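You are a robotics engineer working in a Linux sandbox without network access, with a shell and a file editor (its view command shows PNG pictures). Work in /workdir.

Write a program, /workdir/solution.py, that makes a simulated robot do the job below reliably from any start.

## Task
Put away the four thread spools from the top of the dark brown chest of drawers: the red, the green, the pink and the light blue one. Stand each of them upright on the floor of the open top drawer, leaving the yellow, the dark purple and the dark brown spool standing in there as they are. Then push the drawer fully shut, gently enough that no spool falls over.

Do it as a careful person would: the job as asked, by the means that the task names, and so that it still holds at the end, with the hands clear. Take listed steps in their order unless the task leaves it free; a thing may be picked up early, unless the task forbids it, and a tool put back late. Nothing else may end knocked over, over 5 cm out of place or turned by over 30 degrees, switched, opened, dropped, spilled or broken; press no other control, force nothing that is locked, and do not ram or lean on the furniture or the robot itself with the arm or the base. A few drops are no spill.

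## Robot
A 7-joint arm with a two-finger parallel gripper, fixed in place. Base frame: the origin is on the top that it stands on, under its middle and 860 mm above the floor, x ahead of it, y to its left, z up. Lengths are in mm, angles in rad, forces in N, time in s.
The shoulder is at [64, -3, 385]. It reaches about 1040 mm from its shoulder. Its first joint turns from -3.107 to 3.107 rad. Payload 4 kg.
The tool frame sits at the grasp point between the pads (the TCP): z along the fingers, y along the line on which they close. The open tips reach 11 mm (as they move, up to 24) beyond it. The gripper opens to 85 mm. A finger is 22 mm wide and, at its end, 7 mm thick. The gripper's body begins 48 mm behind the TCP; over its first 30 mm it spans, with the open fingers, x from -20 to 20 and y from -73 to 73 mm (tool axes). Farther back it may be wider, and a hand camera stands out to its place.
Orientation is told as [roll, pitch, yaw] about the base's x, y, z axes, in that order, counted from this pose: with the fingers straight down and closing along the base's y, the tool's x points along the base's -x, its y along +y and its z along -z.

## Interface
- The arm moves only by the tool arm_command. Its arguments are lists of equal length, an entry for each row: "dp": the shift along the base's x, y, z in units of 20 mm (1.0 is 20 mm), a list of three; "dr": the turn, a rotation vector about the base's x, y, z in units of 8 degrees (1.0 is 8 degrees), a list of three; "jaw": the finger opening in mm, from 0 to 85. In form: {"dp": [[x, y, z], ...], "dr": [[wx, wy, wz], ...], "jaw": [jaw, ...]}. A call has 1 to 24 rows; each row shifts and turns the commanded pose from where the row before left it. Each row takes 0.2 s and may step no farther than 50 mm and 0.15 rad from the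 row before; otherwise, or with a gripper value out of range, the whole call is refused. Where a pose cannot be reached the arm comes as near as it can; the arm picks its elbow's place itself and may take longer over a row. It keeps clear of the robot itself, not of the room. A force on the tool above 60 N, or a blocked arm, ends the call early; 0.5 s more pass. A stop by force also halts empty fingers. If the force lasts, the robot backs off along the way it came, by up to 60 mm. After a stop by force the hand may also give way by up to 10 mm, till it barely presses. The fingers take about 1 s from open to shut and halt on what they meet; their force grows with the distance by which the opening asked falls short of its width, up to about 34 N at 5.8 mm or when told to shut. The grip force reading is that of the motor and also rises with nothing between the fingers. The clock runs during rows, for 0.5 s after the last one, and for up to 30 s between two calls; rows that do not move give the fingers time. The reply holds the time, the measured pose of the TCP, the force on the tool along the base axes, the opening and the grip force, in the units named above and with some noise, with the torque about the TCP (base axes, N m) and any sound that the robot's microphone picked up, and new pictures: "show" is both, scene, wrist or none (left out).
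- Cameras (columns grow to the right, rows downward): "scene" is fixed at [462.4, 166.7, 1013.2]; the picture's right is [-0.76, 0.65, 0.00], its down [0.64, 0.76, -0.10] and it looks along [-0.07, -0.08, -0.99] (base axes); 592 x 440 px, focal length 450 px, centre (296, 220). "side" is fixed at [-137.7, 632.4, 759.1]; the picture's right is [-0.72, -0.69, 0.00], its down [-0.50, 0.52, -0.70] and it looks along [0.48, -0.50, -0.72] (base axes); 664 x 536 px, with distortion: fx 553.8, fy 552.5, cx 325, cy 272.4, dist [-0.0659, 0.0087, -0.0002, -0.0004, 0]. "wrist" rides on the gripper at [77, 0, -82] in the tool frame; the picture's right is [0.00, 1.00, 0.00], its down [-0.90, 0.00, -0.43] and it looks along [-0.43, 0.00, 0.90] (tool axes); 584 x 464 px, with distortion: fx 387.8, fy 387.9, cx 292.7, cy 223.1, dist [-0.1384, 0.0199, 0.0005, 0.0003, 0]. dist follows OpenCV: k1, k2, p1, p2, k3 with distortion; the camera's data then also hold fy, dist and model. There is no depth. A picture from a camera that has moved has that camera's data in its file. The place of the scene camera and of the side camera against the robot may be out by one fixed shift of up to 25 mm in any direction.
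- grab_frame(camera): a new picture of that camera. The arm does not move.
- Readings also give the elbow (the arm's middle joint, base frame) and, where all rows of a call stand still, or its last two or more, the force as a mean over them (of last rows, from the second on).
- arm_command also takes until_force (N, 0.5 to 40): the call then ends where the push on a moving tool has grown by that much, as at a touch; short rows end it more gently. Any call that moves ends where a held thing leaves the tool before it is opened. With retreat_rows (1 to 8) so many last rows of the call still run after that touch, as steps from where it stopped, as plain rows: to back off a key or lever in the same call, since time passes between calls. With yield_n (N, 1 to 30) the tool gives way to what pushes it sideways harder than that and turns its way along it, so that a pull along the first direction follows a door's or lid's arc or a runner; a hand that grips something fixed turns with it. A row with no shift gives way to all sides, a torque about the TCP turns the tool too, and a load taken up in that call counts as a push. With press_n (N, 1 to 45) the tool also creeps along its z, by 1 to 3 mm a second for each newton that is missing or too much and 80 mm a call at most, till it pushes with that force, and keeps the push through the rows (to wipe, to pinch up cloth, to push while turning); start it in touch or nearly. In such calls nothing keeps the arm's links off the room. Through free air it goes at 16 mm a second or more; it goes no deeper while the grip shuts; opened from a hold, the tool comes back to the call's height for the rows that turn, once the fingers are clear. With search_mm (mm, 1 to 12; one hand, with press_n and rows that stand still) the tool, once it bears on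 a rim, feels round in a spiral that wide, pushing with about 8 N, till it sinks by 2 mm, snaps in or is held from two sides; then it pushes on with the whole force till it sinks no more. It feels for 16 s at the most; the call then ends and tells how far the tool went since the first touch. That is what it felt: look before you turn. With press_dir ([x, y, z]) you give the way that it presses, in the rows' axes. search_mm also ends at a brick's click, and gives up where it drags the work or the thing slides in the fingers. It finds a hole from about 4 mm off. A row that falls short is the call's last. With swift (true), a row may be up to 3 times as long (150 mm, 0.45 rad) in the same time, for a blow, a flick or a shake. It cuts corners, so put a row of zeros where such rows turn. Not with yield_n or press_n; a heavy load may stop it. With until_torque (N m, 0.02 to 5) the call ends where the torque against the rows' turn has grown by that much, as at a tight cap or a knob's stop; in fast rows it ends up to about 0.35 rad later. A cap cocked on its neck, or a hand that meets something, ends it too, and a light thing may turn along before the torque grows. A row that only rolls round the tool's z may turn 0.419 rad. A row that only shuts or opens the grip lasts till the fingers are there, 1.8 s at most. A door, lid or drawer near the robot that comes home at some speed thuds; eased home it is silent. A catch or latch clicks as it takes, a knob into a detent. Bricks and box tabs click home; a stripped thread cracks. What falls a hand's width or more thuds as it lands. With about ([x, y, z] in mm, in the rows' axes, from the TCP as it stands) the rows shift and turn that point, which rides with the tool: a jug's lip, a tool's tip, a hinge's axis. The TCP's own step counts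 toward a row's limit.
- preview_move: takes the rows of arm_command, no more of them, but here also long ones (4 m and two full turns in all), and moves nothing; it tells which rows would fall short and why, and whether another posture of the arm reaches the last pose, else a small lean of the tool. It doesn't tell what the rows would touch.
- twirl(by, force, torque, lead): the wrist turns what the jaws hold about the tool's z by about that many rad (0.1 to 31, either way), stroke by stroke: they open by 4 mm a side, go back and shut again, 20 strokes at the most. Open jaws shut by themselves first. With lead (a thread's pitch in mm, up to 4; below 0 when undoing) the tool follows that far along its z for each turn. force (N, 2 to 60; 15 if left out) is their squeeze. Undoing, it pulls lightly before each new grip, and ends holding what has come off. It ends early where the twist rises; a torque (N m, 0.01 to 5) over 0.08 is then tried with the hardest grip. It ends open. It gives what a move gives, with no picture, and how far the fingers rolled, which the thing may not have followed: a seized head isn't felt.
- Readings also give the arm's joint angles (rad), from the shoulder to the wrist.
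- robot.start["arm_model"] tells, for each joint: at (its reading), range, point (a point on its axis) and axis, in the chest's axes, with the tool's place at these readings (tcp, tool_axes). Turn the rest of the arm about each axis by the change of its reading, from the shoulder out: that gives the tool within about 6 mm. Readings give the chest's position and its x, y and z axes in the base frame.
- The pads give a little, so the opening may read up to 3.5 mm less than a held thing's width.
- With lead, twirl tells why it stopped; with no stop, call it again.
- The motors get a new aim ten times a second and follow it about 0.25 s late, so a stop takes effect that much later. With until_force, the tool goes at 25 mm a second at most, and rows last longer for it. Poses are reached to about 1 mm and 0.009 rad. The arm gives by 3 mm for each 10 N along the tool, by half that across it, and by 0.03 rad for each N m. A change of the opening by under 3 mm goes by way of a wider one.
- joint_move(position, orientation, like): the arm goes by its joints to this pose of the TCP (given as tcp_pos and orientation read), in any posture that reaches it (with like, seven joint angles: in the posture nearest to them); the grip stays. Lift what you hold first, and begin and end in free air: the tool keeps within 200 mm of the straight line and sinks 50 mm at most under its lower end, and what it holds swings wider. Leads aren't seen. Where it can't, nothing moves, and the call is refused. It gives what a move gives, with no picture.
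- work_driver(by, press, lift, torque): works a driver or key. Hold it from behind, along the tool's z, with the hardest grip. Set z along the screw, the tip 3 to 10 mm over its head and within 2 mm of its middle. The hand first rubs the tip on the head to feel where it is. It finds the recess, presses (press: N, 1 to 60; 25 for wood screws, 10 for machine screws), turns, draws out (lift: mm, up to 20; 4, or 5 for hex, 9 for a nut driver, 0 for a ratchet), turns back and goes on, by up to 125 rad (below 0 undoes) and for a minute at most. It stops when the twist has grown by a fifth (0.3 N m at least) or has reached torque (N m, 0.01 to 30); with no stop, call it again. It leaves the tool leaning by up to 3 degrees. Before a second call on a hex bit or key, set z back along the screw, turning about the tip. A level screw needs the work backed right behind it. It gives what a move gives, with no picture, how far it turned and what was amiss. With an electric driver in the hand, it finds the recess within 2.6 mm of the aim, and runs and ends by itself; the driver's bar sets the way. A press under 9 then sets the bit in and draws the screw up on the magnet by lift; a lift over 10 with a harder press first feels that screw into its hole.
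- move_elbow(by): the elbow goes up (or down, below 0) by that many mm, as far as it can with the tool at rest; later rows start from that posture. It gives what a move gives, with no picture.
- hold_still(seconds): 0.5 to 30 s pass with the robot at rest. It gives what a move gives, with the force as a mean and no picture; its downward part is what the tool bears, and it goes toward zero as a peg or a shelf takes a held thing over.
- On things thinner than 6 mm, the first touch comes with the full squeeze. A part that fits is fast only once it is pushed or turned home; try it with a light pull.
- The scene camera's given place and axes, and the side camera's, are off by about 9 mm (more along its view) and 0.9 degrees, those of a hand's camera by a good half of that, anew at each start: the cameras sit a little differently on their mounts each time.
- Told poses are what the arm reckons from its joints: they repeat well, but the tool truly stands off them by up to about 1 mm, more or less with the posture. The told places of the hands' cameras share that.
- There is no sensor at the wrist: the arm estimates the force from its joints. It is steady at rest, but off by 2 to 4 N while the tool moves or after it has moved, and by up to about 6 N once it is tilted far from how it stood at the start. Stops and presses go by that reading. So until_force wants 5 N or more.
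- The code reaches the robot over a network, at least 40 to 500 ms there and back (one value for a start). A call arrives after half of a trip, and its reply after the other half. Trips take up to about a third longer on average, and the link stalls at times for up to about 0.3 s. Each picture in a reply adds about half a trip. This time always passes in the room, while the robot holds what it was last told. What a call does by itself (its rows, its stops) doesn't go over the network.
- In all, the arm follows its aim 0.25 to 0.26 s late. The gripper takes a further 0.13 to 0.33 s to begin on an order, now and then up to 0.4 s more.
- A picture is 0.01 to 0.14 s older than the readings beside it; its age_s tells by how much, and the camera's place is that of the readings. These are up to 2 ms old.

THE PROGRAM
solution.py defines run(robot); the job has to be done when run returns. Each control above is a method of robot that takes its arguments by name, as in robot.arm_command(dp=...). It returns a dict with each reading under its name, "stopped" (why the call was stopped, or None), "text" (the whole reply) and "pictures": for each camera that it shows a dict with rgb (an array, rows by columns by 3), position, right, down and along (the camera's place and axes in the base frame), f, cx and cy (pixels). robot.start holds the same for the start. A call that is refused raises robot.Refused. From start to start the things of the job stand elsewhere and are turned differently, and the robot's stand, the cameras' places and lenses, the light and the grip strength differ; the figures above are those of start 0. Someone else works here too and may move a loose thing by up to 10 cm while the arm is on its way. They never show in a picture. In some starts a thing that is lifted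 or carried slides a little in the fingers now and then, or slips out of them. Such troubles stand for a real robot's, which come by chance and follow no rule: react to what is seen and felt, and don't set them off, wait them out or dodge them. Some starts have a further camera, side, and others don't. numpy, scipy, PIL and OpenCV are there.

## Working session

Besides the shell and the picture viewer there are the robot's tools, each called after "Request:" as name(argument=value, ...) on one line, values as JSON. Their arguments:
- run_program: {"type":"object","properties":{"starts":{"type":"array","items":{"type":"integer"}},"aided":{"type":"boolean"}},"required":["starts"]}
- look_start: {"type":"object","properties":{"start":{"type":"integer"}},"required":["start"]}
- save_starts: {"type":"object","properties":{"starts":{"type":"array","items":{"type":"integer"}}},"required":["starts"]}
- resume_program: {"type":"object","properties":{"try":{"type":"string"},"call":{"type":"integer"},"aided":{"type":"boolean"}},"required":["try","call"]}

Start 0 reads:
time: 0.0
tcp_pos: [329.9, 431.5, 291.2]
orientation: [0.0, 0.0, 0.0]
wrist_force: [0.0, 0.0, 0.0]
moment: [0.0, 0.0, 0.0]
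grip_width: 85.2
finger_force: 0.1
joint angles: [0.909, 0.579, -0.164, 1.452, 0.099, 1.119, 2.051]
elbow: [205.0, 178.0, 738.0]
chest position: [0.1, -0.0, 384.8]
chest axes: [[1.0, -0.0004, 0.0], [0.0004, 1.0, 0.0], [0.0, 0.0, 1.0]]
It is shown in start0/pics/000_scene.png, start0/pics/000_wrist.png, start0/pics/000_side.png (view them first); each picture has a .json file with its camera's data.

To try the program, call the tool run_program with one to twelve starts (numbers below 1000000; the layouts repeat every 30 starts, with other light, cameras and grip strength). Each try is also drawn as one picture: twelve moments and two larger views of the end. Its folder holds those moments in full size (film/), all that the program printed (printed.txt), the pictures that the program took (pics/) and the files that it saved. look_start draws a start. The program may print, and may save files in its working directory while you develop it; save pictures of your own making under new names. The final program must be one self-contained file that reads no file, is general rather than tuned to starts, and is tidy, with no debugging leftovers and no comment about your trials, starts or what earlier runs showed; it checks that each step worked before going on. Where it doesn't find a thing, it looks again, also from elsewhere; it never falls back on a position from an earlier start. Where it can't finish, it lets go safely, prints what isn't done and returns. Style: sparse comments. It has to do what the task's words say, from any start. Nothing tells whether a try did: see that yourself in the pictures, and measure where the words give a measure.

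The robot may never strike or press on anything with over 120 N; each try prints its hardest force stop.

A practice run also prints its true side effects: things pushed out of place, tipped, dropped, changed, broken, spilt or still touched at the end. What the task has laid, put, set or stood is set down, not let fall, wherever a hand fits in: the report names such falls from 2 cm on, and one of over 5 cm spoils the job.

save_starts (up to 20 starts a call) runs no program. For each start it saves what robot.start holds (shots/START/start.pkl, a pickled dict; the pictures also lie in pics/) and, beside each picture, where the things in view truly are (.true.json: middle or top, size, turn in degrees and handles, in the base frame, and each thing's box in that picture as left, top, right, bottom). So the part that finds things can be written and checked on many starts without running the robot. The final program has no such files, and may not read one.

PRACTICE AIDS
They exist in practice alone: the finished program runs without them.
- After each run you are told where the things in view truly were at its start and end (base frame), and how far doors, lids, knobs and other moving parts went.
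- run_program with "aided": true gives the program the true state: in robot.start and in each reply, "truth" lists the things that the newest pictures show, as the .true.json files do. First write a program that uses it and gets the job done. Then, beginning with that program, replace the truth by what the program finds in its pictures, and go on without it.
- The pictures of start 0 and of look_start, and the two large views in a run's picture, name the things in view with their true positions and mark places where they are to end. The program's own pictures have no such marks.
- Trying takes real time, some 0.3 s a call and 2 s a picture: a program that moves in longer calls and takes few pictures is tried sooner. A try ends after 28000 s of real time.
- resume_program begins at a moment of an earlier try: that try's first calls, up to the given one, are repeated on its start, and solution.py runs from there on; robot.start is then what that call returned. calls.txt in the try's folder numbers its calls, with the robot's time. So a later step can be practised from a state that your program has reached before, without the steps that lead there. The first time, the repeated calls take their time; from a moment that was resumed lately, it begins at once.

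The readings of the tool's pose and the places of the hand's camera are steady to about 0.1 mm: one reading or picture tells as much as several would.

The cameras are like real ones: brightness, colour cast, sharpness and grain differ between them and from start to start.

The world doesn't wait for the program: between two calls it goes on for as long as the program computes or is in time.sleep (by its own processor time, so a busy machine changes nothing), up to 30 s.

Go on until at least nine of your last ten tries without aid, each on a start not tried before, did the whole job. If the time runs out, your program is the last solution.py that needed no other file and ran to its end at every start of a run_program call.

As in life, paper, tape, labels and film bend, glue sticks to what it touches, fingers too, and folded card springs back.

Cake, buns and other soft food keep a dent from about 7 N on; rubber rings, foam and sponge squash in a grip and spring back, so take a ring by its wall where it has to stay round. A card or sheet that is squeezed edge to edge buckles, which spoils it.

```bash
cd /workdir; ls -laR . | head -50; cat start0/pics/*.json; nproc; free -g; python3 -c "import cv2, numpy, scipy; print(cv2.__version__, numpy.__version__, scipy.__version__)"
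```

```text
.:
total 16
drwxr-xr-x  4 agent agent 4096 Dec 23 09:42 .
drwxr-xr-x 22 root  root  4096 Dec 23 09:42 ..
drwxr-xr-x  2 agent agent 4096 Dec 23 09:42 pics
drwxr-xr-x  3 agent agent 4096 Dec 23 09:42 start0

./pics:
total 8
drwxr-xr-x 2 agent agent 4096 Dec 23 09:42 .
drwxr-xr-x 4 agent agent 4096 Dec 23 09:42 ..

./start0:
total 12
drwxr-xr-x 3 agent agent 4096 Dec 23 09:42 .
drwxr-xr-x 4 agent agent 4096 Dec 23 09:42 ..
drwxr-xr-x 2 agent agent 4096 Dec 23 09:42 pics

./start0/pics:
total 1196
drwxr-xr-x 2 agent agent   4096 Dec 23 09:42 .
drwxr-xr-x 3 agent agent   4096 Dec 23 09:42 ..
-rw-r--r-- 1 agent agent    194 Jan  1  1970 000_scene.json
-rw-r--r-- 1 agent agent 420520 Jan  1  1970 000_scene.png
-rw-r--r-- 1 agent agent    277 Jan  1  1970 000_side.json
-rw-r--r-- 1 agent agent 485599 Jan  1  1970 000_side.png
-rw-r--r-- 1 agent agent    271 Jan  1  1970 000_wrist.json
-rw-r--r-- 1 agent agent 293960 Jan  1  1970 000_wrist.png
{"position": [462.4, 166.7, 1013.2], "right": [-0.763, 0.6464, 0.0], "down": [0.643, 0.7589, -0.1032], "along": [-0.0667, -0.0787, -0.9947], "f": 450.2, "cx": 296.0, "cy": 220.0, "age_s": 0.049}{"position": [-137.7, 632.4, 759.1], "right": [-0.7197, -0.6943, 0.0], "down": [-0.4974, 0.5156, -0.6977], "along": [0.4844, -0.5021, -0.7164], "f": 553.8, "cx": 325.0, "cy": 272.4, "fy": 552.5, "dist": [-0.0659, 0.0087, -0.0002, -0.0004, 0], "model": "radial", "age_s": 0.068}{"position": [251.8, 430.7, 373.1], "right": [0.001, 1.0, -0.0012], "down": [0.9032, -0.0003, 0.4292], "along": [0.4292, -0.0015, -0.9032], "f": 387.8, "cx": 292.7, "cy": 223.1, "fy": 387.9, "dist": [-0.1384, 0.0199, 0.0005, 0.0003, 0], "model": "radial", "age_s": 0.034}2
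               total        used        free      shared  buff/cache   available
Mem:               3           0           3           0           0           3
Swap:              0           0           0
4.12.0 2.3.5 1.16.1
```

View /workdir/start0/pics/000_scene.png

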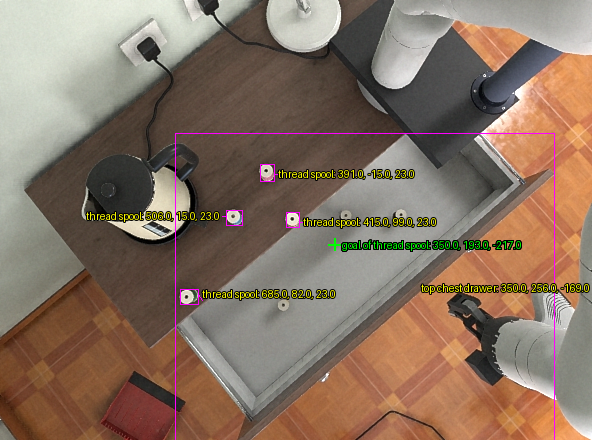

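View /workdir/start0/pics/000_wrist.png

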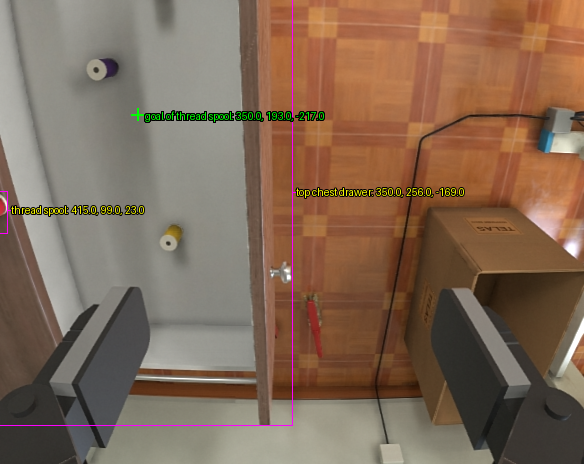

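View /workdir/start0/pics/000_side.png

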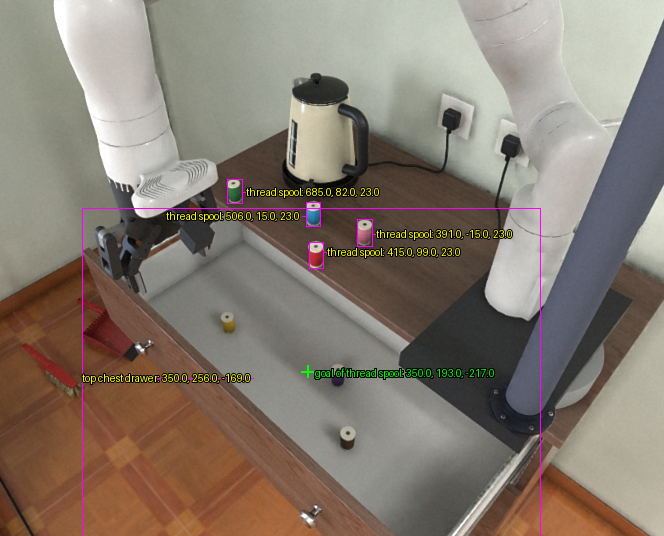

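Request:
save_starts(starts=[0,1,2,3,4,5,6,7,8,9,10,11,12,13,14,15,16,17,18,19])

```text
shots/0: start.pkl, pics/000_scene.true.json, pics/000_wrist.true.json, pics/000_side.true.json
shots/1: start.pkl, pics/000_scene.true.json, pics/000_wrist.true.json, pics/000_side.true.json
shots/2: start.pkl, pics/000_scene.true.json, pics/000_wrist.true.json, pics/000_side.true.json
shots/3: start.pkl, pics/000_scene.true.json, pics/000_wrist.true.json, pics/000_side.true.json
shots/4: start.pkl, pics/000_scene.true.json, pics/000_wrist.true.json, pics/000_side.true.json
shots/5: start.pkl, pics/000_scene.true.json, pics/000_wrist.true.json, pics/000_side.true.json
shots/6: start.pkl, pics/000_scene.true.json, pics/000_wrist.true.json, pics/000_side.true.json
shots/7: start.pkl, pics/000_scene.true.json, pics/000_wrist.true.json, pics/000_side.true.json
shots/8: start.pkl, pics/000_scene.true.json, pics/000_wrist.true.json, pics/000_side.true.json
shots/9: start.pkl, pics/000_scene.true.json, pics/000_wrist.true.json, pics/000_side.true.json
shots/10: start.pkl, pics/000_scene.true.json, pics/000_wrist.true.json, pics/000_side.true.json
shots/11: start.pkl, pics/000_scene.true.json, pics/000_wrist.true.json, pics/000_side.true.json
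shots/12: start.pkl, pics/000_scene.true.json, pics/000_wrist.true.json, pics/000_side.true.json
shots/13: start.pkl, pics/000_scene.true.json, pics/000_wrist.true.json, pics/000_side.true.json
shots/14: start.pkl, pics/000_scene.true.json, pics/000_wrist.true.json, pics/000_side.true.json
shots/15: start.pkl, pics/000_scene.true.json, pics/000_wrist.true.json, pics/000_side.true.json
shots/16: start.pkl, pics/000_scene.true.json, pics/000_wrist.true.json, pics/000_side.true.json
shots/17: start.pkl, pics/000_scene.true.json, pics/000_wrist.true.json, pics/000_side.true.json
shots/18: start.pkl, pics/000_scene.true.json, pics/000_wrist.true.json, pics/000_side.true.json
shots/19: start.pkl, pics/000_scene.true.json, pics/000_wrist.true.json, pics/000_side.true.json
```

```bash
cd /workdir; ls -R shots/0; python3 -c "
import pickle, pprint, numpy as np
d=pickle.load(open('shots/0/start.pkl','rb'))
def show(d,ind=0):
    for k,v in d.items():
        if isinstance(v,dict):
            print(' '*ind,k); show(v,ind+2)
        elif isinstance(v,np.ndarray): print(' '*ind,k,v.shape,v.dtype)
        else: print(' '*ind,k,repr(v))
show(d)
"; cat shots/0/pics/*.true.json
```

```text
shots/0:
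pics
start.pkl

shots/0/pics:
000_scene.json
000_scene.png
000_scene.true.json
000_side.json
000_side.png
000_side.true.json
000_wrist.json
000_wrist.png
000_wrist.true.json
 stopped None
 text 'time: 0.0\ntcp_pos: [329.9, 431.5, 291.2]\norientation: [0.0, 0.0, 0.0]\nwrist_force: [0.0, 0.0, 0.0]\nmoment: [0.0, 0.0, 0.0]\ngrip_width: 85.2\nfinger_force: 0.1\njoint angles: [0.909, 0.579, -0.164, 1.452, 0.099, 1.119, 2.051]\nelbow: [205.0, 178.0, 738.0]\nchest position: [0.1, -0.0, 384.8]\nchest axes: [[1.0, -0.0004, 0.0], [0.0004, 1.0, 0.0], [0.0, 0.0, 1.0]]'
 time 0.0
 tcp_pos [329.9, 431.5, 291.2]
 orientation [0.0, 0.0, 0.0]
 wrist_force [0.0, 0.0, 0.0]
 moment [0.0, 0.0, 0.0]
 grip_width 85.2
 finger_force 0.1
 joint angles [0.909, 0.579, -0.164, 1.452, 0.099, 1.119, 2.051]
 elbow [205.0, 178.0, 738.0]
 chest position [0.1, -0.0, 384.8]
 chest axes [[1.0, -0.0004, 0.0], [0.0004, 1.0, 0.0], [0.0, 0.0, 1.0]]
 pictures
   scene
     position (3,) float64
     right (3,) float64
     down (3,) float64
     along (3,) float64
     f 450.2
     cx 296.0
     cy 220.0
     age_s 0.049
     rgb (440, 592, 3) uint8
   wrist
     position (3,) float64
     right (3,) float64
     down (3,) float64
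     along (3,) float64
     f 387.8
     cx 292.7
     cy 223.1
     fy 387.9
     dist (5,) float64
     model 'radial'
     age_s 0.034
     rgb (464, 584, 3) uint8
   side
     position (3,) float64
     right (3,) float64
     down (3,) float64
     along (3,) float64
     f 553.8
     cx 325.0
     cy 272.4
     fy 552.5
     dist (5,) float64
     model 'radial'
     age_s 0.068
     rgb (536, 664, 3) uint8
 arm_model
   at [0.91019, 0.57893, -0.16319, 1.45229, 0.09913, 1.11876, 2.05059]
   range [[-3.05433, 3.05433], [-2.19911, 2.19911], [-3.05433, 3.05433], [0.03491, 2.53073], [-3.05433, 3.05433], [-2.04204, 2.04204], [-3.05433, 3.05433]]
   point [[60.0, 0.0, -128.3], [64.2, -3.3, 0.0], [139.9, 83.7, 176.1], [205.0, 177.7, 352.8], [286.2, 347.2, 262.3], [330.0, 431.7, 216.0], [329.9, 431.8, 48.5]]
   axis [[0.0, 0.0, 1.0], [-0.7896, 0.6137, 0.0], [-0.3357, -0.432, -0.8371], [-0.8626, 0.4981, 0.0889], [-0.4156, -0.7977, 0.4371], [-0.8869, 0.462, -0.0002], [0.0, 0.0004, 1.0]]
   slides [False, False, False, False, False, False, False]
   tcp [329.9, 431.7, -93.5]
   tool_axes [[-1.0, 0.0004, 0.0], [0.0004, 1.0, -0.0004], [0.0, -0.0004, -1.0]]
{"time_s": 0.0, "things": [{"name": "thread spool", "centre": [415.0, 99.0, 23.0], "size": [28.0, 28.0, 45.0], "yaw": 93.0, "tilt": 0, "foot_top_z": [0.0, 45.0], "box": [286, 212, 299, 227]}, {"name": "top chest drawer inside", "top": [350.0, 193.0, -217.0], "size": [837.0, 354.0], "yaw": 180.0}, {"name": "thread spool", "centre": [685.0, 82.0, 23.0], "size": [28.0, 28.0, 45.0], "yaw": -43.0, "tilt": 0, "foot_top_z": [0.0, 45.0], "box": [180, 289, 198, 304]}, {"name": "thread spool", "centre": [506.0, 15.0, 23.0], "size": [28.0, 28.0, 45.0], "yaw": 123.0, "tilt": 0, "foot_top_z": [0.0, 45.0], "box": [226, 210, 242, 225]}, {"name":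 "thread spool", "centre": [391.0, -15.0, 23.0], "size": [28.0, 28.0, 45.0], "yaw": 66.0, "tilt": 0, "foot_top_z": [0.0, 45.0], "box": [260, 164, 274, 181]}, {"name": "top chest drawer", "centre": [350.0, 256.0, -169.0], "handles": [[590.0, 424.0, -137.0], [110.0, 424.0, -137.0]], "moves": "slides", "axis": [0.0, 1.0, 0.0], "now": 300.0, "shut_open": [0.0, 343.0], "box": [175, 133, 554, 440]}]}{"time_s": 0.0, "things": [{"name": "thread spool", "centre": [415.0, 99.0, 23.0], "size": [28.0, 28.0, 45.0], "yaw": 93.0, "tilt": 0, "foot_top_z": [0.0, 45.0], "box": [309, 242, 323, 268]}, {"name": "top chest drawer inside", "top": [350.0, 193.0, -217.0], "size": [837.0, 354.0], "yaw": 180.0}, {"name": "thread spool", "centre": [685.0, 82.0, 23.0], "size": [28.0, 28.0, 45.0], "yaw": -43.0, "tilt": 0, "foot_top_z": [0.0, 45.0], "box": [227, 179, 242, 203]}, {"name": "thread spool", "centre": [506.0, 15.0, 23.0], "size": [28.0, 28.0, 45.0], "yaw": 123.0, "tilt": 0, "foot_top_z": [0.0, 45.0], "box": [306, 202, 320, 226]}, {"name": "thread spool", "centre": [391.0, -15.0, 23.0], "size": [28.0, 28.0, 45.0], "yaw": 66.0, "tilt": 0, "foot_top_z": [0.0, 45.0], "box": [357, 219, 372, 246]}, {"name": "top chest drawer", "centre": [350.0, 256.0, -169.0], "handles": [[590.0, 424.0, -137.0], [110.0, 424.0, -137.0]], "moves": "slides", "axis": [0.0, 1.0, 0.0], "now": 300.0, "shut_open": [0.0, 343.0], "box": [82, 208, 540, 552]}]}{"time_s": 0.0, "things": [{"name": "thread spool", "centre": [415.0, 99.0, 23.0], "size": [28.0, 28.0, 45.0], "yaw": 93.0, "tilt": 0, "foot_top_z": [0.0, 45.0], "box": [-30, 191, 7, 233]}, {"name": "top chest drawer inside", "top": [350.0, 193.0, -217.0], "size": [837.0, 354.0], "yaw": 180.0}, {"name": "thread spool", "centre": [685.0, 82.0, 23.0], "size": [28.0, 28.0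, 45.0], "yaw": -43.0, "tilt": 0, "foot_top_z": [0.0, 45.0]}, {"name": "thread spool", "centre": [506.0, 15.0, 23.0], "size": [28.0, 28.0, 45.0], "yaw": 123.0, "tilt": 0, "foot_top_z": [0.0, 45.0]}, {"name": "thread spool", "centre": [391.0, -15.0, 23.0], "size": [28.0, 28.0, 45.0], "yaw": 66.0, "tilt": 0, "foot_top_z": [0.0, 45.0]}, {"name": "top chest drawer", "centre": [350.0, 256.0, -169.0], "handles": [[590.0, 424.0, -137.0], [110.0, 424.0, -137.0]], "moves": "slides", "axis": [0.0, 1.0, 0.0], "now": 300.0, "shut_open": [0.0, 343.0], "box": [-19, -42, 292, 425]}]}
```

Request:
save_starts(starts=[20,21,22,23,24,25,26,27,28,29,30,31,32,33,34,35,36,37,38,39])

```text
shots/20: start.pkl, pics/000_scene.true.json, pics/000_wrist.true.json, pics/000_side.true.json
shots/21: start.pkl, pics/000_scene.true.json, pics/000_wrist.true.json, pics/000_side.true.json
shots/22: start.pkl, pics/000_scene.true.json, pics/000_wrist.true.json, pics/000_side.true.json
shots/23: start.pkl, pics/000_scene.true.json, pics/000_wrist.true.json, pics/000_side.true.json
shots/24: start.pkl, pics/000_scene.true.json, pics/000_wrist.true.json, pics/000_side.true.json
shots/25: start.pkl, pics/000_scene.true.json, pics/000_wrist.true.json, pics/000_side.true.json
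shots/26: start.pkl, pics/000_scene.true.json, pics/000_wrist.true.json, pics/000_side.true.json
shots/27: start.pkl, pics/000_scene.true.json, pics/000_wrist.true.json, pics/000_side.true.json
shots/28: start.pkl, pics/000_scene.true.json, pics/000_wrist.true.json, pics/000_side.true.json
shots/29: start.pkl, pics/000_scene.true.json, pics/000_wrist.true.json, pics/000_side.true.json
shots/30: start.pkl, pics/000_scene.true.json, pics/000_wrist.true.json, pics/000_side.true.json
shots/31: start.pkl, pics/000_scene.true.json, pics/000_wrist.true.json, pics/000_side.true.json
shots/32: start.pkl, pics/000_scene.true.json, pics/000_wrist.true.json, pics/000_side.true.json
shots/33: start.pkl, pics/000_scene.true.json, pics/000_wrist.true.json, pics/000_side.true.json
shots/34: start.pkl, pics/000_scene.true.json, pics/000_wrist.true.json, pics/000_side.true.json
shots/35: start.pkl, pics/000_scene.true.json, pics/000_wrist.true.json, pics/000_side.true.json
shots/36: start.pkl, pics/000_scene.true.json, pics/000_wrist.true.json, pics/000_side.true.json
shots/37: start.pkl, pics/000_scene.true.json, pics/000_wrist.true.json, pics/000_side.true.json
shots/38: start.pkl, pics/000_scene.true.json, pics/000_wrist.true.json, pics/000_side.true.json
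shots/39: start.pkl, pics/000_scene.true.json, pics/000_wrist.true.json, pics/000_side.true.json
```

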